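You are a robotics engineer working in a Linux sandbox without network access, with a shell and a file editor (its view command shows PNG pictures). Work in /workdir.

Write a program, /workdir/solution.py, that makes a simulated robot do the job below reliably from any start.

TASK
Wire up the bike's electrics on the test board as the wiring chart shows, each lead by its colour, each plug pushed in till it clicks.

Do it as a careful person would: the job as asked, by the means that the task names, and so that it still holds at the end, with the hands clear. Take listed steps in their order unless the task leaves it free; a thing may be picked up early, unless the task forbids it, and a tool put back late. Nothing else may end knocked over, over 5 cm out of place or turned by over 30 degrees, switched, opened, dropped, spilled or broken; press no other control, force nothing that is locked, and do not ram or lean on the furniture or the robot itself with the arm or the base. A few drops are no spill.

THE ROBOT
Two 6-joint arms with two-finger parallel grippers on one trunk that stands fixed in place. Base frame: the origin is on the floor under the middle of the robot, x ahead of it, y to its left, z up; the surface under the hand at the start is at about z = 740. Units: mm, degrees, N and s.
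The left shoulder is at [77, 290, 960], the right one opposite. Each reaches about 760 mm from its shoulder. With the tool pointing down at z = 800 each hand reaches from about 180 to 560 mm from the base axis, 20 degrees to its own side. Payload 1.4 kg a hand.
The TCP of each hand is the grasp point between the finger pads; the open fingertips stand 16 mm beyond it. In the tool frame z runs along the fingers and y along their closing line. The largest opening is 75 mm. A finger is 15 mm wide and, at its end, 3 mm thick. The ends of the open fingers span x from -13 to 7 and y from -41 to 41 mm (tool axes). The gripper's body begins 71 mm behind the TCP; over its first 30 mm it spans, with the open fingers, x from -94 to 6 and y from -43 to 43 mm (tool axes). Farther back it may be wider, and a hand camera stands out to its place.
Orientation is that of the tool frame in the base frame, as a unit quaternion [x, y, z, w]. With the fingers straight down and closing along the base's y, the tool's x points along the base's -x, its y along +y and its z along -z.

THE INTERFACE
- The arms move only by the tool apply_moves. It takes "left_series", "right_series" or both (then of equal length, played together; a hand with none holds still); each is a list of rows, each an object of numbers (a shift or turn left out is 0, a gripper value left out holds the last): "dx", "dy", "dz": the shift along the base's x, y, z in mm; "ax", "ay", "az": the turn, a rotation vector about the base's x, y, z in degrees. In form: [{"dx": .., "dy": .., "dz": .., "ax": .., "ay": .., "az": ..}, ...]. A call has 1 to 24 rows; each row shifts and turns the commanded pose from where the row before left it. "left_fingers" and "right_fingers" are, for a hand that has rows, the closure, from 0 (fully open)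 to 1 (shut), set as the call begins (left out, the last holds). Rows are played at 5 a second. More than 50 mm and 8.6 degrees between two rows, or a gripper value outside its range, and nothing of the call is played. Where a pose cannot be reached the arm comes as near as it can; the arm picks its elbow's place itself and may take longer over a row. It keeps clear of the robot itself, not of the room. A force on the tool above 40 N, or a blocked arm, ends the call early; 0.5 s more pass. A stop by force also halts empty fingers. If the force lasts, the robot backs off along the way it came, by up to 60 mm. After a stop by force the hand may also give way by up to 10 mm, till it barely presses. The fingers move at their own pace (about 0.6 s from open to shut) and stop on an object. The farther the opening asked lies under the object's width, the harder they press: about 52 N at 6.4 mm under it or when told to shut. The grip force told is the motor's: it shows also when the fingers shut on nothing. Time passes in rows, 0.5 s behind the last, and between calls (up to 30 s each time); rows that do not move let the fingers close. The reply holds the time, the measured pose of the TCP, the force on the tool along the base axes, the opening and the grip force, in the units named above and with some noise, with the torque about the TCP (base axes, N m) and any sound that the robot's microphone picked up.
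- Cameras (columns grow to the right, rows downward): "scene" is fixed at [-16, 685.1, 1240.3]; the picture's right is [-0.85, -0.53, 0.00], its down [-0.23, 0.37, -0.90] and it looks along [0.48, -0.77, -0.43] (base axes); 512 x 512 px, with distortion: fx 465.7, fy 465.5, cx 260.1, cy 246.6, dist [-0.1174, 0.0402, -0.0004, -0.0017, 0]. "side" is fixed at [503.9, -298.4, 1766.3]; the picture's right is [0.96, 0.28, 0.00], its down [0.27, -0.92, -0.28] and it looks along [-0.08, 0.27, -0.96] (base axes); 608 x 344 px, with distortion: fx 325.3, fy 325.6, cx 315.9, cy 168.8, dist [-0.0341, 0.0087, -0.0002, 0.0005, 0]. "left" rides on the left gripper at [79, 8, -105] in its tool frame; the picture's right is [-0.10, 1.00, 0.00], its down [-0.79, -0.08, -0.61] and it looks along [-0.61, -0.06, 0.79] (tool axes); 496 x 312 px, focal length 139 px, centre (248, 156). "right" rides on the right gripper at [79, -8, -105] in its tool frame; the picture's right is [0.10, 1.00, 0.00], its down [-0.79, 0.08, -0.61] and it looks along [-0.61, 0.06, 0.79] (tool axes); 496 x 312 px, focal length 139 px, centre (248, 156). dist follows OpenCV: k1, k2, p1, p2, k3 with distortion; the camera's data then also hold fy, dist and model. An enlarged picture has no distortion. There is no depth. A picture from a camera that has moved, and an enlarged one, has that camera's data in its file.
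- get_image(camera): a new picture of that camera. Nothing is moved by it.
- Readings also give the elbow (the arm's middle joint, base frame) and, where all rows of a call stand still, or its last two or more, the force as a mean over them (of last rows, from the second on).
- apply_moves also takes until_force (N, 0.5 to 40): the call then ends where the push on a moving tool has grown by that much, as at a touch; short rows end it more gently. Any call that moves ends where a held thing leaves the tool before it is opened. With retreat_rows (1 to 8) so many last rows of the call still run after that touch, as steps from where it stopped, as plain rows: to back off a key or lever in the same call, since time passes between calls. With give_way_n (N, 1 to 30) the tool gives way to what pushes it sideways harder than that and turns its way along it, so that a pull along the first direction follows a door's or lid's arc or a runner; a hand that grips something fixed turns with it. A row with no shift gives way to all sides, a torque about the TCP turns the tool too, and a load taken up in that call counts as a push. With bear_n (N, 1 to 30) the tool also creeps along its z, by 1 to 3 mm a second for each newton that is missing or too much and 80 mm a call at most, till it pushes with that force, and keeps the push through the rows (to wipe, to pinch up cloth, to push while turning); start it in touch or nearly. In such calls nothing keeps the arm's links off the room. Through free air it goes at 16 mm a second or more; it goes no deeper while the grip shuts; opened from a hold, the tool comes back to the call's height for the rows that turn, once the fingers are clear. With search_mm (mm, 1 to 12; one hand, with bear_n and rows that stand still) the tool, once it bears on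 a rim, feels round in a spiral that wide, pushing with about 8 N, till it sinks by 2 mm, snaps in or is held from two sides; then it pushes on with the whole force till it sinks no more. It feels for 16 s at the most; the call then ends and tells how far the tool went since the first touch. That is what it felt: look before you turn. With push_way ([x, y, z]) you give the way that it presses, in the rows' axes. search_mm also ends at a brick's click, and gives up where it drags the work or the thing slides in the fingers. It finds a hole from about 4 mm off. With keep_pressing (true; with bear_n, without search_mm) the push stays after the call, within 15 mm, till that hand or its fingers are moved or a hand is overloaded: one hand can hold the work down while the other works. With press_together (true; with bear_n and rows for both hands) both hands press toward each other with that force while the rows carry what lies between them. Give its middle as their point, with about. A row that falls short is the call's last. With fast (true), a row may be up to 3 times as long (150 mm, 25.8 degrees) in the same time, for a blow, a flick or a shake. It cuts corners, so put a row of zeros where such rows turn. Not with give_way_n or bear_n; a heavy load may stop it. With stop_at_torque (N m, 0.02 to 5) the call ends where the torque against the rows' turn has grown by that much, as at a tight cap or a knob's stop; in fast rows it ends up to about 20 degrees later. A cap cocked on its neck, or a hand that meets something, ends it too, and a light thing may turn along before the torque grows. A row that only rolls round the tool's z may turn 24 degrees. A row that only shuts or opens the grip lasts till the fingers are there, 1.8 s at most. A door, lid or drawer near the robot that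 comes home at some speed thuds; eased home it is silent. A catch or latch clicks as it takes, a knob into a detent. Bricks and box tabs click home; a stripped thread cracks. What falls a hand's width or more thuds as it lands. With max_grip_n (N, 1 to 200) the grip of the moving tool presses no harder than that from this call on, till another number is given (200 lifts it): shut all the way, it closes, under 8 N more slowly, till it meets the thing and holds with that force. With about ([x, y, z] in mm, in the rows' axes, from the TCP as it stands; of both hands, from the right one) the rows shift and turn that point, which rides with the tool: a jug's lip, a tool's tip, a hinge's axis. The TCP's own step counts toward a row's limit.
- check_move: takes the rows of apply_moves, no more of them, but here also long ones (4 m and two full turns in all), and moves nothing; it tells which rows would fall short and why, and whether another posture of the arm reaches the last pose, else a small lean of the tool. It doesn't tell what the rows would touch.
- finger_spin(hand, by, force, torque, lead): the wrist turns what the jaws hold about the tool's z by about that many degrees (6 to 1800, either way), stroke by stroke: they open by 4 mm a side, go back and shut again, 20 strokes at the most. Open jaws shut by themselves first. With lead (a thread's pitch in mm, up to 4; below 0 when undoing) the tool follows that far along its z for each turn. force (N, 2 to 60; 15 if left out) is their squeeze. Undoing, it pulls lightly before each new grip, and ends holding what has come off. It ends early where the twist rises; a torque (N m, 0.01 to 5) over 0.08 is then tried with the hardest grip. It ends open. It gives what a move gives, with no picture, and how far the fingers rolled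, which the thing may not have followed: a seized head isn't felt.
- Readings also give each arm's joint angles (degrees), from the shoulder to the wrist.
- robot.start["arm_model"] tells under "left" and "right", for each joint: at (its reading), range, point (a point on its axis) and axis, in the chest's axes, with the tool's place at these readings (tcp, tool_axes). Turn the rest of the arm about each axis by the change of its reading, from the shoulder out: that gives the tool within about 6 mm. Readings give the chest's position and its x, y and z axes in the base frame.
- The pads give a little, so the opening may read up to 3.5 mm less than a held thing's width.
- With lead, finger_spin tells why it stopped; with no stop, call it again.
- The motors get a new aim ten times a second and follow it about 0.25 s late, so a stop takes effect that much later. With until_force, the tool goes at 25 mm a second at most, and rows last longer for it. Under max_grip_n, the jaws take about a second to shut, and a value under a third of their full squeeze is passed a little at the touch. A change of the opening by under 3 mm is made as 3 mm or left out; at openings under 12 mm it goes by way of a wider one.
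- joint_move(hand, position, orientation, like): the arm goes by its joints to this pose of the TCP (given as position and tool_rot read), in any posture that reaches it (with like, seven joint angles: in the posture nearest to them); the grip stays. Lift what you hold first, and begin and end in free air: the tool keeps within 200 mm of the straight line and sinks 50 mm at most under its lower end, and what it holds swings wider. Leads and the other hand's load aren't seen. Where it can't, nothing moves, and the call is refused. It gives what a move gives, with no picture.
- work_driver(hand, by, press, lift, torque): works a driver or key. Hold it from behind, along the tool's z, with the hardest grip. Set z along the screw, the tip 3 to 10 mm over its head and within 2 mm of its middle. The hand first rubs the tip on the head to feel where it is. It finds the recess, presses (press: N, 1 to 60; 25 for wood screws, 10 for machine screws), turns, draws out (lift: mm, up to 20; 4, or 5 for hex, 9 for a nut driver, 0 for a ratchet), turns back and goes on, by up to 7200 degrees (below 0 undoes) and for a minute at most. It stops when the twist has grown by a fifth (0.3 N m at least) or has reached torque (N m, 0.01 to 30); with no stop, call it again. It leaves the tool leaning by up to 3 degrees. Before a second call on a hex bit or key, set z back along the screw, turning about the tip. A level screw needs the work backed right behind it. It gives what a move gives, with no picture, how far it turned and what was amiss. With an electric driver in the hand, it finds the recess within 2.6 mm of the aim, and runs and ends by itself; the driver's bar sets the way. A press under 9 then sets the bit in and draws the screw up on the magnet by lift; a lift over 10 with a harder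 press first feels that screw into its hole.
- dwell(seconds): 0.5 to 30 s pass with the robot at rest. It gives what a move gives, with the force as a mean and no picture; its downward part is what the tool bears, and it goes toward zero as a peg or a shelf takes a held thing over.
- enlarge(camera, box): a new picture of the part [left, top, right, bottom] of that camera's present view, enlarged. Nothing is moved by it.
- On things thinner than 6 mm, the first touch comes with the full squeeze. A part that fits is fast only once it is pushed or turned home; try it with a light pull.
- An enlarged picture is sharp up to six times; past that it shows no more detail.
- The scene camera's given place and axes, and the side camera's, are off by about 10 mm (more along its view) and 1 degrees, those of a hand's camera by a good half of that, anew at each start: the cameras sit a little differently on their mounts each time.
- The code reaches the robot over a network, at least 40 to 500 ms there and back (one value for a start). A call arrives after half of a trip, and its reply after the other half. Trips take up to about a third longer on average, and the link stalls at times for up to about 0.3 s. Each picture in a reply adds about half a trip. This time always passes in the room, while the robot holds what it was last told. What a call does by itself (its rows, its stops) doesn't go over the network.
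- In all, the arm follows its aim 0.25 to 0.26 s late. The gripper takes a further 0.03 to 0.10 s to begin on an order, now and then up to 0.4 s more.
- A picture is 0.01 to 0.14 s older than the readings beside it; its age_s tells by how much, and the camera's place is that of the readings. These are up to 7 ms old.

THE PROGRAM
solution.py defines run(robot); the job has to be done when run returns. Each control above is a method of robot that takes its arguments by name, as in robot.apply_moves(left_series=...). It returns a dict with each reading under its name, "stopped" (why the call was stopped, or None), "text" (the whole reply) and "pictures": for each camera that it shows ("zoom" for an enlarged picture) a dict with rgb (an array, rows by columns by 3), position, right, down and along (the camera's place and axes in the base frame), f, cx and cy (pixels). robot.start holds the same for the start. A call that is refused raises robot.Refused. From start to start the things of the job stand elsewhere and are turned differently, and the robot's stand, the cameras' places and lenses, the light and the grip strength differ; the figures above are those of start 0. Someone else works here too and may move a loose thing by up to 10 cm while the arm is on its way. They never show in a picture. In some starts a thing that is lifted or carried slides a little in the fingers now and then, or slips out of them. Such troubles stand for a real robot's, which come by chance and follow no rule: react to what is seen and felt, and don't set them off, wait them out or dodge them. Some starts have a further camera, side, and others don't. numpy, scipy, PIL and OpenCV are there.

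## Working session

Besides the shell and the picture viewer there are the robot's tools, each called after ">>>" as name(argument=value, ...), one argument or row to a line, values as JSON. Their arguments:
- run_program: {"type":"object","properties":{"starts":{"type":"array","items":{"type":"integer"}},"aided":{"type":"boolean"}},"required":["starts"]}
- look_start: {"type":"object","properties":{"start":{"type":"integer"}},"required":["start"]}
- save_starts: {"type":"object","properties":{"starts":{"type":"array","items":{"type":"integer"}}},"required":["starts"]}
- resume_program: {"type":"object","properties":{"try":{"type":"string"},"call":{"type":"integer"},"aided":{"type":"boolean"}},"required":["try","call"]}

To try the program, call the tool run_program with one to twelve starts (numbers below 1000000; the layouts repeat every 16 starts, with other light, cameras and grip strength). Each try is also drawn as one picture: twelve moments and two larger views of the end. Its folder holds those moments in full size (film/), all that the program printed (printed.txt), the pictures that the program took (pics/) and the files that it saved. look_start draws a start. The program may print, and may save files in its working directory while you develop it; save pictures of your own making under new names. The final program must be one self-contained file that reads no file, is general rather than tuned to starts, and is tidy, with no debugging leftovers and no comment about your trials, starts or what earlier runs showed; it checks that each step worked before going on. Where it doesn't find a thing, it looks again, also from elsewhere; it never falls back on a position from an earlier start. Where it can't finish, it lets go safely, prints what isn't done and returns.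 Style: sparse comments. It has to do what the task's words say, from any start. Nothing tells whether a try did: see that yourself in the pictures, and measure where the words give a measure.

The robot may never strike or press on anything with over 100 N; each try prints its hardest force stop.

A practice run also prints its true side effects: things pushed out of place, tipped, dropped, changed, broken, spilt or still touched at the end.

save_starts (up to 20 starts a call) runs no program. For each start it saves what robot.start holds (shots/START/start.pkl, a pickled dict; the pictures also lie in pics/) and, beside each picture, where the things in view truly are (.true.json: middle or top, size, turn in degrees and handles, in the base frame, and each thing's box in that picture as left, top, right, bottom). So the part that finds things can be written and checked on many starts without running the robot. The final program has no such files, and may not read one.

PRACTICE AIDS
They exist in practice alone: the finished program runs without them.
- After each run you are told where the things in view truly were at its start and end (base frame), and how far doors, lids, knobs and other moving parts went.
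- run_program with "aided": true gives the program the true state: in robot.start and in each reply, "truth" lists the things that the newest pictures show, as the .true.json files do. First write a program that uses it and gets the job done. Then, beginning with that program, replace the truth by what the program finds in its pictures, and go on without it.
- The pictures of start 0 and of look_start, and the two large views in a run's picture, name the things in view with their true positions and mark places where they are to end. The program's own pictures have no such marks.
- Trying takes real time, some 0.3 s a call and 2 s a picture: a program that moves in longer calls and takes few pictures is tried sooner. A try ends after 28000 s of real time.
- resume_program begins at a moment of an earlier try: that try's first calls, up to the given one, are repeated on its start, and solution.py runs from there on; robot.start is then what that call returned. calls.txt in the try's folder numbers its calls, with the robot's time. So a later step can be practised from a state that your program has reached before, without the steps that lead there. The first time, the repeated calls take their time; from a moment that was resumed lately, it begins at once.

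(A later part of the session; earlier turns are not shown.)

View /workdir/v/a.png

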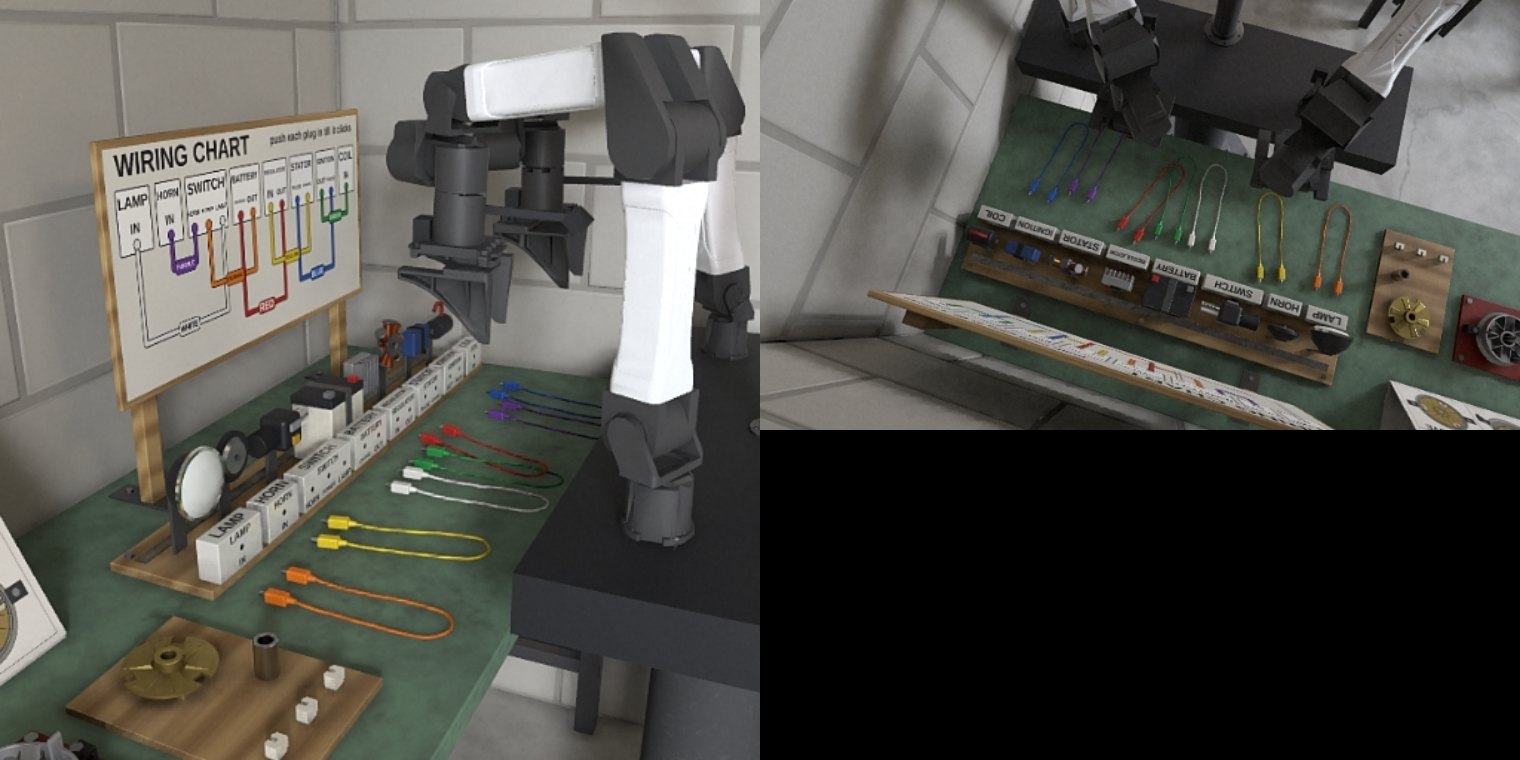

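```bash
cd /workdir && ls && wc -l src/*.py && cat mk.sh && cat src/10_base.py src/20_board.py
```

```text
aims.py
brief.py
cap.py
dev
errm.py
geo.pkl
geo.py
geo2.py
geo3.py
grab.py
kin.py
lib.py
mk.sh
mont.py
old
pics
pics.py
runs
sel.py
sel2.py
sfm.py
shots
show.py
solution.py
src
src_017
src_032
start0
state.py
state2.py
surv
t1.py
t10.py
t11.py
t12.py
t13.py
t14.py
t15.py
t16.py
t17.py
t18.py
t19.py
t2.py
t20.py
t21.py
t22.py
t23.py
t24.py
t25.py
t26.py
t27.py
t28.py
t29.py
t3.py
t30.py
t31.py
t32.py
t33.py
t34.py
t35.py
t36.py
t37.py
t38.py
t39.py
t4.py
t40.py
t41.py
t5.py
t50.py
t51.py
t52.py
t53.py
t54.py
t55.py
t56.py
t57.py
t6.py
t60.py
t61.py
t62.py
t63.py
t64.py
t65.py
t66.py
t7.py
t8.py
t9.py
truecam.pkl
v
  239 src/10_base.py
  207 src/20_board.py
  297 src/30_plug.py
  184 src/40_arm.py
   90 src/50_survey.py
  310 src/60_hand.py
  342 src/70_job.py
 1669 total
#!/bin/bash
cat src/*.py "$@" dev/log.py > solution.py
python3 -c "import ast;ast.parse(open('solution.py').read())"
"""Wires the test board: reads the chart, then plugs each lead into the two sockets of its colour."""
import collections
import contextlib
import copy
import itertools

import cv2
import numpy as np
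from scipy import ndimage
from scipy.optimize import least_squares
from scipy.signal import find_peaks
from scipy.spatial.transform import Rotation

HANDS = ('left', 'right')
SIDE = {'left': 1, 'right': -1}
UP = np.array([0., 0., 1.])
WIDTH, HEIGHT = 496, 312
FOCAL = 138.8
BENCH = 740.

# The board: sockets along its front, from the lamp's end.
SOCKETS = np.array([0, 90.3, 157.8, 200.75, 243.75, 305, 348, 413.25, 456.25, 518.9, 561.9, 624.4, 667.4, 742.3])
SOCKET_HEIGHT = 38.
HOLE_RADIUS = 3.25
WALL_GAP = 85.
# The fingertip corner that the hand camera sees outermost: x, y beyond the pad, z (tool frame).
TIP = np.array([6.5, 3.2, 14.7])
TOE = np.array([5.6, 0., 15.6])


class Trouble(Exception):
    """A step did not work out."""


def unit(v):
    return v / np.linalg.norm(v, axis=-1, keepdims=True)


def rot(vector):
    return Rotation.from_rotvec(vector).as_matrix()


def rot_log(matrix):
    return Rotation.from_matrix(matrix).as_rotvec()


def turn(axis, degrees):
    return rot(np.eye(3)['xyz'.index(axis)] * np.radians(degrees))


def wrap(degrees):
    return (degrees + 180) % 360 - 180


def heading(v):
    return np.degrees(np.arctan2(v[1], v[0]))


def way(degrees):
    return np.array([np.cos(np.radians(degrees)), np.sin(np.radians(degrees)), 0.])


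def pose(position, axes):
    out = np.zeros(np.shape(axes)[:-2] + (4, 4))
    out[..., :3, :3], out[..., :3, 3], out[..., 3, 3] = axes, position, 1
    return out


def nudge(six):
    return pose(six[:3], rot(np.radians(six[3:6])))


def difference(a, b):
    return np.r_[a[:3, 3] - b[:3, 3], np.degrees(rot_log(a[:3, :3] @ b[:3, :3].T))]


def displaced(frame, step):
    return pose(frame[:3, 3] + step[:3], rot(np.radians(step[3:])) @ frame[:3, :3])


def shifted(frame, shift):
    return pose(frame[:3, 3] + shift, frame[:3, :3])


def distance(a, b):
    return np.linalg.norm(a[:2, 3] - b[:2, 3])


def inverse(frame):
    return np.linalg.inv(frame)


def apply(frame, points):
    return np.asarray(points, float) @ frame[:3, :3].T + frame[:3, 3]


def tool(position, yaw, tilt, lean=0.):
    """Tool pose with the fingers tilted from straight down toward the heading yaw, and leaned to its left."""
    return pose(position, turn('z', yaw) @ turn('x', lean) @ turn('y', -tilt) @ np.diag([-1., 1., -1.]))


def sample(image, points):
    flat = np.asarray(points, np.float32).reshape(-1, 2) - np.float32(.5)
    count = len(flat)
    grid = np.zeros(((count // 512 + 1) * 512, 2), np.float32)
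    grid[:count] = flat
    out = cv2.remap(image, grid.reshape(-1, 512, 2), None, cv2.INTER_LINEAR, borderMode=cv2.BORDER_REPLICATE)
    return out.reshape((-1,) + image.shape[2:])[:count].reshape(np.shape(points)[:-1] + image.shape[2:])


def inside(points, margin=0):
    return ((points > margin) & (points < [WIDTH - margin, HEIGHT - margin])).all(-1)


class Chain:
    """Kinematics of one arm."""
    JOINTS = [0, 1, 3, 4, 5, 6]

    def __init__(self, start, hand):
        model, origin = start['arm_model'][hand], np.array(start['chest position'])
        self.at = np.radians(model['at'])[self.JOINTS]
        self.range = np.radians(model['range'])[self.JOINTS]
        self.point = np.array(model['point'])[self.JOINTS] + origin
        self.axis = unit(np.array(model['axis'])[self.JOINTS])
        self.cross = np.array([np.cross(np.eye(3), a) for a in self.axis])
        self.home = pose(model['tcp'] + origin, Rotation.from_matrix(np.transpose(model['tool_axes'])).as_matrix())

    def links(self, q):
        angle = (np.asarray(q) - self.at)[..., None, None]
        axes = np.eye(3) + np.sin(angle) * self.cross + (1 - np.cos(angle)) * (self.cross @ self.cross)
        frames = pose(self.point - (axes @ self.point[..., None])[..., 0], axes)
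        for j in range(1, 6):
            frames[..., j, :, :] = frames[..., j - 1, :, :] @ frames[..., j, :, :]
        return frames

    def forward(self, q):
        return self.links(q)[..., 5, :, :] @ self.home

    def joints(self, q):
        frames = self.links(q)
        return (np.einsum('jab,jb->ja', frames[:, :3, :3], self.point) + frames[:, :3, 3],
                np.einsum('jab,jb->ja', frames[:, :3, :3], self.axis), frames[5] @ self.home)

    def solve(self, target, q=None):
        """Joint angles for a pose, and by how much they miss it."""
        q = np.radians([20., 25, 100, 50, 90, 0]) if q is None else q
        weight = np.array([1, 1, 1, 200, 200, 200.])
        for _ in range(40):
            points, axes, now = self.joints(q)
            error = np.r_[target[:3, 3] - now[:3, 3], rot_log(target[:3, :3] @ now[:3, :3].T)] * weight
            if np.linalg.norm(error) < .05:
                break
            jac = np.r_[np.cross(axes, now[:3, 3] - points).T, axes.T] * weight[:, None]
            step = jac.T @ np.linalg.solve(jac @ jac.T + 100 * np.eye(6), error)
            q = np.clip(q + step * min(1, .4 / np.abs(step).max()), *self.range.T)
        return q, np.linalg.norm(error)


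class Geometry:
    """What one arm's readings mean: errors of its tool, camera seat, base and joints."""
    TOOL, SEAT, BASE, JOINTS = slice(0, 6), slice(6, 12), slice(12, 15), slice(15, 33)
    SPREAD = np.array([5, 4, 5, .3, .3, .3] + [7, 7, 9, .6, .6, .6] + [3, 3, 4] + [1, 1, 1, 2.5, 2.5, 2.5] + [.3] * 12)

    def __init__(self, start, hand):
        self.hand, self.chain = hand, Chain(start, hand)
        self.errors = np.zeros(len(self.SPREAD))
        picture = start['pictures'][hand]
        self.mount = inverse(read_pose(start, hand)) @ camera_pose(picture)
        self.white = np.percentile(np.reshape(picture['rgb'], (-1, 3)), 95, axis=0)

    def joint_errors(self, q, errors):
        offset, sine, cosine = errors[self.JOINTS].reshape(3, 6)
        return np.radians(offset + sine * np.sin(2 * q) + cosine * np.cos(2 * q))

    def true_tool(self, read, q, errors=None):
        e = self.errors if errors is None else errors
        moved = self.chain.forward(q + self.joint_errors(q, e)) @ inverse(self.chain.forward(q))
        return pose(e[self.BASE], np.eye(3)) @ moved @ read @ nudge(e[self.TOOL])

    def flange(self, target):
        return pose(-self.errors[self.BASE], np.eye(3)) @ target @ inverse(nudge(self.errors[self.TOOL]))

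    def reading_at(self, target):
        flange = self.flange(target)
        true, _ = self.chain.solve(flange)
        q = true - self.joint_errors(true - self.joint_errors(true, self.errors), self.errors)
        return self.chain.forward(q) @ inverse(self.chain.forward(true)) @ flange

    def seat(self, errors=None):
        e = (self.errors if errors is None else errors)[self.SEAT]
        return pose(self.mount[:3, 3] + e[:3], rot(np.radians(e[3:])) @ self.mount[:3, :3])


class View:
    """A hand camera's picture with the arm's state."""

    def __init__(self, picture, geometry, reading):
        hand = geometry.hand
        self.geometry, self.rgb = geometry, np.asarray(picture['rgb'])
        self.f, self.centre = picture['f'], np.array([picture['cx'], picture['cy']])
        self.q = np.radians(reading[hand + '_joint angles'])[Chain.JOINTS]
        self.opening = reading[hand + '_grip_width']
        self.read = camera_pose(picture) @ inverse(geometry.mount)
        self.holes, self.tips, self.shades = {}, None, None
        self.update()

    def update(self):
        self.tool = self.geometry.true_tool(self.read, self.q)
        self.camera = self.tool @ self.geometry.seat()

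    def project(self, points):
        local = (np.asarray(points) - self.camera[:3, 3]) @ self.camera[:3, :3]
        return local[..., :2] / np.maximum(local[..., 2:], 1.) * self.f + self.centre

    def scale(self, point):
        return self.f / max((point - self.camera[:3, 3]) @ self.camera[:3, 2], 1.)

    def flat(self, pixels):
        return (np.asarray(pixels, float) - self.centre) / self.f

    def rays(self, pixels):
        xy = self.flat(pixels)
        return np.concatenate([xy, np.ones_like(xy[..., :1])], -1) @ self.camera[:3, :3].T

    def on_level(self, pixels, z):
        rays = self.rays(pixels)
        return self.camera[:3, 3] + rays * (z - self.camera[2, 3]) / np.minimum(rays[..., 2:], -1e-3)

    def grey(self):
        return cv2.cvtColor(self.rgb, cv2.COLOR_RGB2GRAY).astype(np.float32)


def read_pose(reading, hand):
    return pose(reading[hand + '_position'], Rotation.from_quat(reading[hand + '_tool_rot']).as_matrix())


def camera_pose(picture):
    axes = np.c_[picture['right'], picture['down'], picture['along']]
    return pose(picture['position'], Rotation.from_matrix(axes).as_matrix())


def find_holes(view, radii):
    """Dark round spots on an evenly bright ground, as pixel positions."""
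    grey = cv2.GaussianBlur(view.grey(), (0, 0), .7)
    best = np.zeros_like(grey)
    size, level = np.zeros_like(grey), np.zeros_like(grey)
    for radius in radii:
        smooth = cv2.GaussianBlur(grey, (0, 0), radius * .3)
        ring = []
        for angle in np.arange(16) * np.pi / 8:
            shift = np.float32([[1, 0, (1.7 * radius + 2) * np.cos(angle)], [0, 1, (1.4 * radius + 1.5) * np.sin(angle)]])
            ring.append(cv2.warpAffine(smooth, shift, (WIDTH, HEIGHT)))
        low, high = np.min(ring, 0), np.max(ring, 0)
        core = cv2.GaussianBlur(grey, (0, 0), radius * .45)
        score = (low - core - .7 * (high - low)) / (high + 15)
        better = score > best
        best[better], size[better], level[better] = score[better], radius, np.mean(ring, 0)[better]
    found = []
    for v, u in zip(*np.nonzero((best > .12) & (best == cv2.dilate(best, np.ones((9, 9)))))):
        reach = 1.5 * size[v, u] + 1.5
        offsets = np.stack(np.meshgrid(*[np.linspace(-reach, reach, 21)] * 2), -1)
        offsets = offsets[np.linalg.norm(offsets, axis=-1) <= reach]
        centre = np.array([u + .5, v + .5])
        for _ in range(3):
            depth = level[v, u] - sample(grey, centre + offsets)
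            weight = np.clip(depth / depth.max() - .3, 0, .4)
            centre = centre + weight @ offsets / weight.sum()
        found.append(centre)
    return np.reshape(found, (-1, 2))


def find_tips(view):
    """Both fingertips against a bright ground, or None."""
    grey = cv2.GaussianBlur(view.grey(), (0, 0), .8)
    scale = view.scale(view.tool[:3, 3])
    tips = []
    for sign in (-1, 1):
        body = view.project(apply(view.tool, [-12, sign * (view.opening / 2 + 8), -12]))
        expected = view.project(apply(view.tool, tip_point(sign, view.opening)))
        near = np.linalg.norm(pixel_grid() - expected, axis=-1) < 24 * scale
        dark, bright = np.percentile(grey[near], [4, 60])
        if bright < 1.5 * dark + 10:
            return None
        mask = (grey < dark + .4 * (bright - dark)).astype(np.uint8)
        thick = cv2.morphologyEx(mask, cv2.MORPH_OPEN, disc(.9 * scale))
        labels, count = ndimage.label(thick)
        lower = np.linalg.norm(pixel_grid() - body, axis=-1) < 22 * scale
        if not count or not (labels[lower] > 0).any():
            return None
        finger = labels == np.bincount(labels[lower & (labels > 0)]).argmax()
        points = pixel_grid()[finger & near]
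        if len(points) < 20:
            return None
        outward = unit(expected - body)
        reach = points @ outward
        tips.append(points[reach > reach.max() - 1.5 * scale].mean(0))
    return np.array(tips)


def tip_point(sign, opening):
    return np.array([TIP[0], sign * (opening / 2 + TIP[1]), TIP[2]])


def pixel_grid():
    return np.stack(np.meshgrid(np.arange(WIDTH) + .5, np.arange(HEIGHT) + .5), -1)


def disc(radius):
    return cv2.getStructuringElement(cv2.MORPH_ELLIPSE, (2 * int(round(radius)) + 1,) * 2)


def match_row(views):
    """Tells which spot is which socket, in pictures taken from one place. True if that is certain."""
    spots = [(view, pixel) for view in views for pixel in find_holes(view, (2.2, 3, 4.2))]
    spots = [(view, pixel) for view, pixel in spots if 330 < view.on_level(pixel, BENCH + SOCKET_HEIGHT)[0] < 800]
    if len(spots) < 9:
        return False
    flat = np.array([view.flat(pixel) for view, pixel in spots])
    lines = [(flat[i], unit(flat[j] - flat[i])) for i, j in itertools.permutations(range(len(flat)), 2)
             if flat[i, 0] - flat[j, 0] > .4]
    if not lines:
        return False
    offside = [np.abs((flat - origin) @ [along[1], -along[0]]) for origin, along in lines]
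    line = int(np.argmax([np.maximum(.005 - d, 0).sum() for d in offside]))
    members = np.nonzero(offside[line] < .005)[0]
    place = (flat[members] - lines[line][0]) @ lines[line][1]
    distinct = np.sort(place)
    distinct = distinct[np.r_[True, np.diff(distinct) > .01]]
    if len(distinct) < 9:
        return False
    triples = SOCKETS[list(itertools.combinations(range(len(SOCKETS)), 3))] / 500
    best = (0, None)
    for picks in itertools.product((0, 1, 2), (len(distinct) // 2 - 1, len(distinct) // 2), (-3, -2, -1)):
        t = np.broadcast_to(distinct[list(picks)], triples.shape)
        a, b, c = np.linalg.solve(np.stack([triples, np.ones_like(t), -triples * t], -1), t[..., None])[..., 0].T
        expected = (a[:, None] * SOCKETS / 500 + b[:, None]) / (c[:, None] * SOCKETS / 500 + 1)
        score = np.maximum(1 - (np.abs(expected[..., None] - distinct).min(-1) / .007) ** 2, 0).sum(1) * (np.abs(c) < .4)
        if score.max() > best[0]:
            best = score.max(), expected[score.argmax()]
    if best[0] < 9.5:
        return False
    for index, t in zip(members, place):
        socket = int(np.abs(best[1] - t).argmin())
        if abs(best[1][socket] - t) < .007:
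            spots[index][0].holes[socket] = spots[index][1]
    return True


class World:
    """The board's pose and both arms' errors, fitted to all sightings of sockets and fingertips."""

    def __init__(self, geometries):
        self.geometries, self.views, self.touches = geometries, [], []
        self.board = None

    @property
    def facing(self):
        return self.board[2]

    def sockets(self, board=None):
        x, y, facing = self.board if board is None else board
        return [x, y, BENCH + SOCKET_HEIGHT] + np.outer(SOCKETS - SOCKETS[-1] / 2, way(facing - 90))

    def frame(self):
        """Origin on the bench under the middle of the board's front; x into the board."""
        return pose([*self.board[:2], BENCH], turn('z', self.facing))

    def sight(self, view, tolerance=12., filled=()):
        """Notes the empty sockets that a picture shows, given the fit so far."""
        sockets = self.sockets()
        expected = view.project(sockets)
        visible = [i for i in np.nonzero(inside(expected, -30))[0] if i not in filled]
        if not visible:
            return
        scales = np.array([view.scale(sockets[i]) for i in visible])
        spots = find_holes(view, HOLE_RADIUS * np.geomspace(.8 * scales.min(), scales.max(), 3))
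        if not len(spots):
            return
        gaps = (spots[None] - expected[visible, None]) / scales[:, None, None]
        shifts = gaps[np.linalg.norm(gaps, axis=-1) < tolerance]
        if not len(shifts):
            return
        fits = [np.linalg.norm(gaps - shift, axis=-1) for shift in shifts]
        limit = 1.5 + .15 * tolerance
        miss = fits[int(np.argmax([np.maximum(limit - m.min(1), 0).sum() - .05 * np.linalg.norm(s) for m, s in zip(fits, shifts)]))]
        view.holes = {int(i): spots[m.argmin()] for i, m in zip(visible, miss) if m.min() < limit}
        self.views.append(view)

    def locate(self, view, socket):
        """Where a socket lies for the arm in the posture of this picture."""
        sockets, seen = self.sockets(), list(view.holes)
        if not seen:
            return sockets[socket]
        weight = 1 / (.3 + np.abs(SOCKETS[seen] - SOCKETS[socket])[:, None] / 100) / view.scale(sockets[socket])
        pixels = np.array(list(view.holes.values()))
        fit = least_squares(lambda shift: np.r_[((view.project(sockets[seen] + shift) - pixels) * weight).ravel(), shift], np.zeros(3))
        return sockets[socket] + fit.x

    def misses(self, geometry):
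        """The misses of one arm's sightings as a function of the board's pose and the arm's errors."""
        views = [v for v in self.views if v.geometry is geometry and v.holes]
        touches = [t for t in self.touches if t[0] is geometry]
        read = np.reshape([v.read for v in views] + [t[1] for t in touches], (-1, 4, 4))
        q = np.reshape([v.q for v in views] + [t[2] for t in touches], (-1, 6))
        rows = np.reshape([(n, i, *v.flat(p), v.f, len(v.holes)) for n, v in enumerate(views) for i, p in v.holes.items()], (-1, 6))
        tips = np.reshape([(*tip_point(s, v.opening), *v.flat(p)) for v in self.views
                           if v.geometry is geometry and v.tips is not None for s, p in zip((-1, 1), v.tips)], (-1, 5))
        owner = rows[:, 0].astype(int)

        def misses(x):
            seat, tools = geometry.seat(x[3:]), geometry.true_tool(read, q, x[3:])
            cameras = (tools @ seat)[owner]
            local = np.einsum('na,nab->nb', self.sockets(x[:3])[rows[:, 1].astype(int)] - cameras[:, :3, 3], cameras[:, :3, :3])
            miss = local[:, :2] / local[:, 2:] - rows[:, 2:4]
            # Play in the joints shifts all of a picture's spots together.
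            shared = np.stack([np.bincount(owner, m, len(read))[owner] for m in miss.T], 1) / rows[:, 5:]
            local = apply(inverse(seat), tips[:, :3])
            return np.r_[((miss - shared) / (.3 / rows[:, 4:5] + .0008)).ravel(), (shared / (.003 * np.sqrt(rows[:, 5:]))).ravel(),
                         ((local[:, :2] / local[:, 2:] - tips[:, 3:]) / .002).ravel(),
                         (tools[len(views):, 2] @ np.r_[TOE, 1] - BENCH) / .7]
        return misses

    def fit(self, loose=6., rounds=3):
        if self.board is None:
            seen = [(SOCKETS[i] - SOCKETS[-1] / 2, v.on_level(p, BENCH + SOCKET_HEIGHT)) for v in self.views for i, p in v.holes.items()]
            along, middle = np.polyfit([s for s, _ in seen], [p for _, p in seen], 1)
            self.board, loose, rounds = np.r_[middle[:2], heading(along) + 90], 100, 9
        size = len(Geometry.SPREAD)
        functions = [self.misses(g) for g in self.geometries]
        parts = [np.r_[:3, 3 + k * size:3 + (k + 1) * size] for k in range(2)]
        firmness = np.r_[0, 0, 0, np.tile(Geometry.SPREAD, 2) ** -2]
        x = np.r_[self.board, self.geometries[0].errors, self.geometries[1].errors]
        for softness in np.r_[np.geomspace(loose, 2, rounds), 2]:
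            normal, slope = np.diag(firmness + 1e-4), firmness * x
            for misses, part in zip(functions, parts):
                miss = misses(x[part])
                jac = np.array([misses(x[part] + .01 * e) - miss for e in np.eye(len(part))]) / .01
                weighted = jac / (1 + (miss / softness) ** 2)
                normal[np.ix_(part, part)] += weighted @ jac.T
                slope[part] += weighted @ miss
            x = x - np.linalg.solve(normal, slope)
        self.board = x[:3]
        for geometry, part in zip(self.geometries, parts):
            geometry.errors = x[part[3:]]
        for view in self.views:
            view.update()
```

```bash
cd /workdir && cat src/30_plug.py
```

```text
# Hue and saturation of the leads once the socket blocks are taken as white.
HUES = {'red': (2, .76), 'orange': (24, .83), 'yellow': (50, .81), 'green': (134, .62), 'blue': (222, .71), 'purple': (271, .57)}
COLOURS = [*HUES, 'white']
# A plug: x along its pin, origin in the middle of its body.
BODY = np.array([12.87, 6.45, 6.45])
ROUNDING = 2.47
PIN_TIP = np.array([22.87, 0., 0.])
TAIL = np.array([-23., 0., 0.])
CORD = 390.
SLEEVE = np.array([[-16., 3.62], [-18, 3.32], [-20, 3.02]])
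Plug = collections.namedtuple('Plug', 'colour pose score crowding', defaults=(0.,))
CORNERS = np.array(list(itertools.product((-1, 1), repeat=3)))


def ramp(value, low, high):
    return np.clip((value - low) / (high - low), 0, 1).astype(np.float32)


def shades(view):
    """For each lead's colour and for the bench mat, how surely each pixel shows it."""
    if view.shades is None:
        balanced = cv2.GaussianBlur((view.rgb / view.geometry.white).astype(np.float32), (0, 0), .6) + np.float32(.004)
        hue, saturation, value = cv2.split(cv2.cvtColor(balanced, cv2.COLOR_RGB2HSV))
        greenness = balanced[..., 1] / balanced[..., ::2].mean(-1)
        mat = (greenness > 1.1) & (saturation < .35)
        tint = cv2.GaussianBlur(np.log(balanced[..., ::2] / balanced[..., 1:2]), (0, 0), .6)
        level, mat_tint = (np.median(value[mat]), np.median(tint[mat], 0)) if mat.mean() > .05 else (.5, np.full(2, -.2))
        view.shades = {
            'mat': ramp(-np.linalg.norm(tint - mat_tint, axis=-1) / np.linalg.norm(mat_tint), -.65, -.35),
            'white': ramp(-saturation, -.24, -.14) * ramp(-greenness, -1.12, -1.05) * ramp(value / level, .95, 1.3)}
        for name, (own_hue, own_saturation) in HUES.items():
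            width = 11 if own_hue < 60 else 22
            floor = .7 if name in ('orange', 'yellow') else .55
            view.shades[name] = (ramp(-np.abs(wrap(hue - own_hue)), -1.3 * width, -.8 * width) * ramp(value, .07, .13)
                                 * ramp(saturation / own_saturation, floor - .13, floor + .13))
    return view.shades


def outline(view, plug):
    """Points of the plug's silhouette: place in the plug, outward direction in the picture, and radius."""
    core = CORNERS * (BODY - ROUNDING)
    corners = view.project(apply(plug, core))
    hull = cv2.convexHull(corners.astype(np.float32), returnPoints=False)[:, 0]
    scale = view.scale(plug[:3, 3])
    points, normals, radii = [], [], []
    for a, b in zip(hull, np.roll(hull, -1)):
        edge = corners[b] - corners[a]
        normal = unit(np.array([edge[1], -edge[0]]) + 1e-9)
        normal *= np.sign(normal @ (corners[a] - corners.mean(0)))
        count = int(np.linalg.norm(edge) / scale / 1.3) + 1
        for t in (np.arange(count) + .5) / count:
            points.append(core[a] + t * (core[b] - core[a]))
            normals.append(normal)
            radii.append(ROUNDING)
    points, normals, radii = np.array(points), np.array(normals), np.array(radii)
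    root, end = view.project(apply(plug, [[-BODY[0], 0, 0], [-BODY[0] - 25, 0, 0]]))
    rim = view.project(apply(plug, points)) + normals * ROUNDING * scale
    along = unit(end - root + 1e-9)
    across = np.array([along[1], -along[0]])
    free = (np.abs((rim - root) @ across) > 4.6 * scale) | ((rim - root) @ along < -4.6 * scale)
    points, normals, radii = list(points[free]), list(normals[free]), list(radii[free])
    for (x, radius), sign in itertools.product(SLEEVE, (-1, 1)):
        pixel = view.project(apply(plug, [x, 0, 0])) + sign * across * radius * scale
        if cv2.pointPolygonTest(corners[hull].astype(np.float32), tuple(map(float, pixel)), True) < -2.5 * scale:
            points.append([x, 0, 0])
            normals.append(sign * across)
            radii.append(radius)
    return np.array(points), np.array(normals), np.array(radii)


def rim_distance(view, plug, points, normals, radii):
    world = apply(plug, points)
    pixels = view.project(world)
    depth = (world - view.camera[:3, 3]) @ view.camera[:3, 2]
    return pixels, radii * view.f / depth * np.sqrt(1 + (view.flat(pixels) * normals).sum(1) ** 2)


def find_edges(view, colour, pixels, normals, reach):
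    """Along each normal, the shift to where the plug's colour ends, and how clear that edge is."""
    steps = np.arange(-np.ceil(reach) - 3, np.ceil(reach) + 3.1, .5)
    lines = pixels[:, None] + steps[:, None] * normals[:, None]
    lines = lines + np.array([-1, 0, 1])[:, None, None, None] * (normals[:, ::-1] * [1, -1])[:, None]
    rgb = sample(view.rgb.astype(np.float32), lines).mean(0) / view.geometry.white
    shade, mat = (sample(shades(view)[name], lines).mean(0) for name in (colour, 'mat'))
    slope = ndimage.gaussian_filter1d(rgb, 1.6, axis=1, order=1)
    slope = np.linalg.norm(slope - .6 * slope.mean(-1, keepdims=True), axis=-1)
    within, beyond = np.roll(shade, 5, 1), np.roll(shade, -6, 1)
    trust = within * (1.15 - beyond if colour == 'white' else 1 - beyond)
    trust = np.maximum(trust * (.6 + .4 * np.roll(mat, -6, 1)), (1 - np.roll(mat, 5, 1)) * np.roll(mat, -6, 1))
    score = np.sqrt(slope) * trust * np.exp(-.5 * (steps / (1.2 * reach)) ** 2) * (np.abs(steps) <= reach)
    rows = np.arange(len(pixels))
    peak = (slope >= np.roll(slope, 1, 1)) & (slope > np.roll(slope, -1, 1))
    best = np.clip((score * peak).argmax(1), 1, len(steps) - 2)
    a, b, c = (slope[rows, best + k] for k in (-1, 0, 1))
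    shift = steps[best] + .5 * np.clip((a - c) / (2 * (a - 2 * b + c) - 1e-9), -1, 1)
    return shift, np.minimum((score * peak)[rows, best] / .08, 1) * inside(pixels, 4)


def fit_plug(views, colour, plug, prior, reach=4.):
    """Fits the plug's silhouette. Returns its pose and the share of the outline that was found."""
    for span in (reach, reach, .6 * reach, 1.5, 1., 1.):
        seen = []
        for view in views:
            points, normals, radii = outline(view, plug)
            pixels, offset = rim_distance(view, plug, points, normals, radii)
            scale = view.scale(plug[:3, 3])
            shift, clear = find_edges(view, colour, pixels + normals * offset[:, None], normals, max(span * scale, 2))
            seen.append((view, points, normals, radii, (pixels * normals).sum(1) + offset + shift, clear, .6 + .15 * scale))

        def misses(candidate):
            out = []
            for view, points, normals, radii, edge, _, noise in seen:
                pixels, offset = rim_distance(view, candidate, points, normals, radii)
                out.append(((pixels * normals).sum(1) + offset - edge) / noise)
            return np.concatenate(out + [prior(candidate)])

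        clear = np.concatenate([s[5] for s in seen])
        miss = misses(plug)
        jac = np.array([(misses(plug @ nudge(.05 * e)) - miss) / .05 for e in np.eye(6)]).T
        step, weight = np.zeros(6), np.ones(len(miss))
        for softness in (3, 2, 1, 1):
            weight[:len(clear)] = clear / (1 + ((miss + jac @ step)[:len(clear)] / (softness * max(span / 2, .7))) ** 2)
            step = -np.linalg.solve((jac.T * weight) @ jac + .003 * np.eye(6), (jac.T * weight) @ miss)
        plug = plug @ nudge(step)
    return plug, float(np.mean((clear > .4) & (np.abs(miss + jac @ step)[:len(clear)] < 1.2)))


def lying(table, slack=1.):
    def prior(plug):
        tilt = np.degrees(plug[2, :2])
        return np.array([plug[2, 3] - table - BODY[2] - .06 * abs(tilt[1]), tilt[0] / 4, tilt[1] / 10]) / slack
    return prior


def seated_in(home):
    def prior(plug):
        return difference(inverse(home) @ plug, np.eye(4)) / [6, 3, .1, 15, 1, 1.5]
    return prior


def bench_map(view, world, height):
    """The picture's colours laid flat on the board's frame, a pixel to the millimetre."""
    pixels = view.project(apply(world.frame(), MAP_POINTS + [0, 0, height]))
    seen = inside(pixels, 2) & ~(sample(gripper_mask(view), pixels) > 0)
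    return {name: sample(shade, pixels) * seen for name, shade in shades(view).items()}, seen


def gripper_mask(view):
    mask = np.zeros((HEIGHT, WIDTH), np.uint8)
    for sign in (-1, 1):
        y = view.opening / 2
        finger = [[x, sign * (y + out), z] for x, out, z in
                  ((6, 0, 16), (6, 3, 16), (-8, 0, 16), (6, 30, -71), (6, 0, -71), (-94, 0, -71), (-94, 20, -71))]
        cv2.fillConvexPoly(mask, cv2.convexHull(view.project(apply(view.tool, finger)).astype(np.int32)), 1)
    return mask


MAP_ORIGIN = np.array([-440., -520.])
MAP_POINTS = np.stack(np.meshgrid(np.arange(440) + MAP_ORIGIN[0], np.arange(1040) + MAP_ORIGIN[1], [0.], indexing='ij'), -1)[:, :, 0]


def on_map(layer, points):
    """A bench map's values at points given in the board's frame."""
    return sample(layer, (np.asarray(points)[..., :2] - MAP_ORIGIN + .5)[..., ::-1])


def follow_cord(layer, point, angle, step=6.):
    """Places and headings along a cord in a bench map, a step apart."""
    trail = []
    for _ in range(int(CORD / step)):
        angles = angle + np.arange(-40, 41, 4.)
        rays = point + np.array([way(a) for a in angles])[:, None] * np.arange(3., 24, 2)[:, None]
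        support = on_map(layer, rays) @ np.linspace(1.5, .5, rays.shape[1]) / rays.shape[1] * np.cos(np.radians(angles - angle)) ** 2
        if support.max() < .2:
            break
        angle = angles[support.argmax()]
        point = point + step * way(angle)
        trail.append(pose(point, turn('z', angle)))
    return trail


def plug_template(angle):
    x, y = np.meshgrid(np.arange(-36, 37.), np.arange(-36, 37.), indexing='ij')
    c, s = way(angle)[:2]
    along, across = x * c + y * s, np.abs(y * c - x * s)
    parts = [((np.abs(along) < 11.5) & (across < 5.5), .7), ((along < -14) & (along > -24) & (across < 2.5), .2),
             ((along < -24) & (along > -34) & (across < 1.8), .1), ((along > 19) & (along < 28) & (across < 3), -.25),
             ((along < -21) & (along > -32) & (across > 6) & (across < 9), -.15),
             ((np.abs(along) < 12) & (across > 11) & (across < 14), -.2)]
    return sum(mask * weight / mask.sum() for mask, weight in parts).ravel()


ANGLES = np.arange(-180, 180, 6.)
TEMPLATES = np.array([plug_template(a) for a in ANGLES], np.float32)


def spot_plugs(shade):
    """Places and headings in a bench map that look like a plug with its cord, best first."""
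    thick = cv2.GaussianBlur(shade, (0, 0), 3.5)
    padded = np.pad(shade, 36)
    rows, columns = np.nonzero(thick[::2, ::2] > .66)
    if not 0 < len(rows) < 4000:
        return []
    places = np.c_[rows, columns] * 2
    scores = np.array([padded[i:i + 73, j:j + 73].ravel() for i, j in places]) @ TEMPLATES.T
    found = []
    for k in np.argsort(-scores.max(1)):
        if scores[k].max() > .55 and all(np.linalg.norm(places[k] + MAP_ORIGIN - f[0]) > 13 for f in found):
            found.append((places[k] + MAP_ORIGIN, ANGLES[scores[k].argmax()], scores[k].max()))
    return found


def showing(view, colour, plug, points):
    return sample(shades(view)[colour], view.project(apply(plug, points)))


def colour_of(view, plug):
    body = [[x, y, z] for x in (-10, -5, 0, 5) for y in (-3, 0, 3) for z in (0, 4)]
    shares = {colour: showing(view, colour, plug, body).mean() for colour in COLOURS}
    shares['white'] = .3 * shares['white'] + .15 * (1 - showing(view, 'mat', plug, body).mean())
    best = max(shares, key=shares.get)
    return best if shares[best] > .17 else None


def tail(view, colour, plug):
    """How clearly a cord leaves the plug at its back."""
    points = [[[x, y * width, z] for y in np.linspace(-1, 1, 9)] for x, width, z in ((-22, 1, 0), (-29, 3, -1), (-35, 5, -2), (-41, 8, -3))]
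    return showing(view, colour, plug, points).max(1).mean()


def patch(xs, ys, z):
    return np.array([[x, y, z] for x in xs for y in ys], float)


def crowding(view, colour, plug):
    """How much of other plugs and cords lies on the plug or where the fingers come down; above 1 it is too much."""
    hull = cv2.convexHull(view.project(apply(plug, np.r_[CORNERS * BODY, CORNERS * [0, 4, 4] - [26, 0, 0]])).astype(np.float32))
    top = np.r_[patch(np.arange(-11, 9, 1.5), (-3.5, -1.2, 1.2, 3.5), 6.4), patch(np.arange(-25, -14, 1.5), (-1, 1), 3)]
    shares = [max(showing(view, other, plug, top).mean() / (2 if other == 'white' else 1) for other in COLOURS if other != colour) / .08]
    for sign in (-1, 1):
        side = patch(np.arange(-16, 1, 1.5), sign * np.arange(9., 17.5, 1.5), -4)
        apart = [cv2.pointPolygonTest(hull, tuple(map(float, pixel)), True) < -1.5 for pixel in view.project(apply(plug, side))]
        shares.append(np.max([showing(view, other, plug, side) * (apart if other == colour else 1) for other in COLOURS], 0).mean() / .15)
    return max(shares)


def settle_on(view, colour, plug, reach):
    """The plug lying near a guess, pin first, and how well it fits."""
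    plug, share = fit_plug([view], colour, plug, lying(BENCH, .5), reach)
    reverse = plug @ nudge([0, 0, 0, 0, 0, 180])
    if tail(view, colour, reverse) > tail(view, colour, plug) + .3:
        plug, share = fit_plug([view], colour, reverse, lying(BENCH, .5), 2.)
    return plug, share * (colour_of(view, plug) == colour)


def find_plugs(view, world, colours):
    """The loose plugs in a picture, surest first."""
    maps, _ = bench_map(view, world, BODY[2])
    on_mat = cv2.blur(maps['mat'], (61, 61)) > .25
    found = []
    for colour in colours:
        for place, angle, score in spot_plugs(maps[colour] * on_mat * (MAP_POINTS[..., 0] < -6))[:4]:
            plug, share = settle_on(view, colour, world.frame() @ pose([*place, BODY[2]], turn('z', angle)), 4.)
            found.append(Plug(colour, plug, share * score))
    kept = []
    for plug in sorted(found, key=lambda p: -p.score):
        if plug.score > .3 and all(distance(plug.pose, other.pose) > (10 if plug.score > .6 or other.colour != plug.colour else 34)
                                   for other in kept):
            kept.append(plug._replace(crowding=crowding(view, plug.colour, plug.pose)))
    return kept


def read_chart(view, world):
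    """Each socket's colour, from the order of the wires under the chart's terminals; None if that is unclear."""
    across, up = np.meshgrid(np.arange(1.1, -1.1, -.002), np.arange(.7, -.2, -.006))
    pixels = view.project(view.camera[:3, 3] + 400 * np.stack([np.ones_like(up), across, up], -1) @ world.frame()[:3, :3].T)
    balanced = cv2.GaussianBlur(sample((view.rgb / view.geometry.white).astype(np.float32), pixels), (0, 0), .8)
    hue, saturation, value = cv2.split(cv2.cvtColor(balanced, cv2.COLOR_RGB2HSV))
    saturation = saturation * inside(pixels) * (value > .15)
    hues = np.array([own for own, _ in HUES.values()])
    pairs = np.array([pair for pair in itertools.combinations(SOCKETS, 2) if pair[1] - pair[0] > 400])
    votes = collections.Counter()
    for row_hue, row in zip(hue, saturation):
        wires = find_peaks(row, height=.3, prominence=.2, width=(0, 14))[0]
        if not 12 <= len(wires) <= 18:
            continue
        names = np.array(list(HUES))[np.abs(wrap(row_hue[wires, None] - hues)).argmin(1)]
        for first, last in itertools.product(wires[:3], wires[-3:]):
            expected = first + (SOCKETS - pairs[:, :1]) / (pairs[:, 1:] - pairs[:, :1]) * (last - first)
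            gaps = np.abs(expected[..., None] - wires) / (expected[:, -1] - expected[:, 0])[:, None, None]
            for gap in gaps[(gaps.min(-1) < .012).sum(1) == 12]:
                chart = tuple(str(names[g.argmin()]) if g.min() < .012 else 'white' for g in gap)
                votes[chart] += all(chart.count(colour) == 2 for colour in COLOURS)
    ranked = votes.most_common(2) + [(None, 0)] * 2
    return ranked[0][0] if ranked[0][1] > 2 * ranked[1][1] + 2 else None
```

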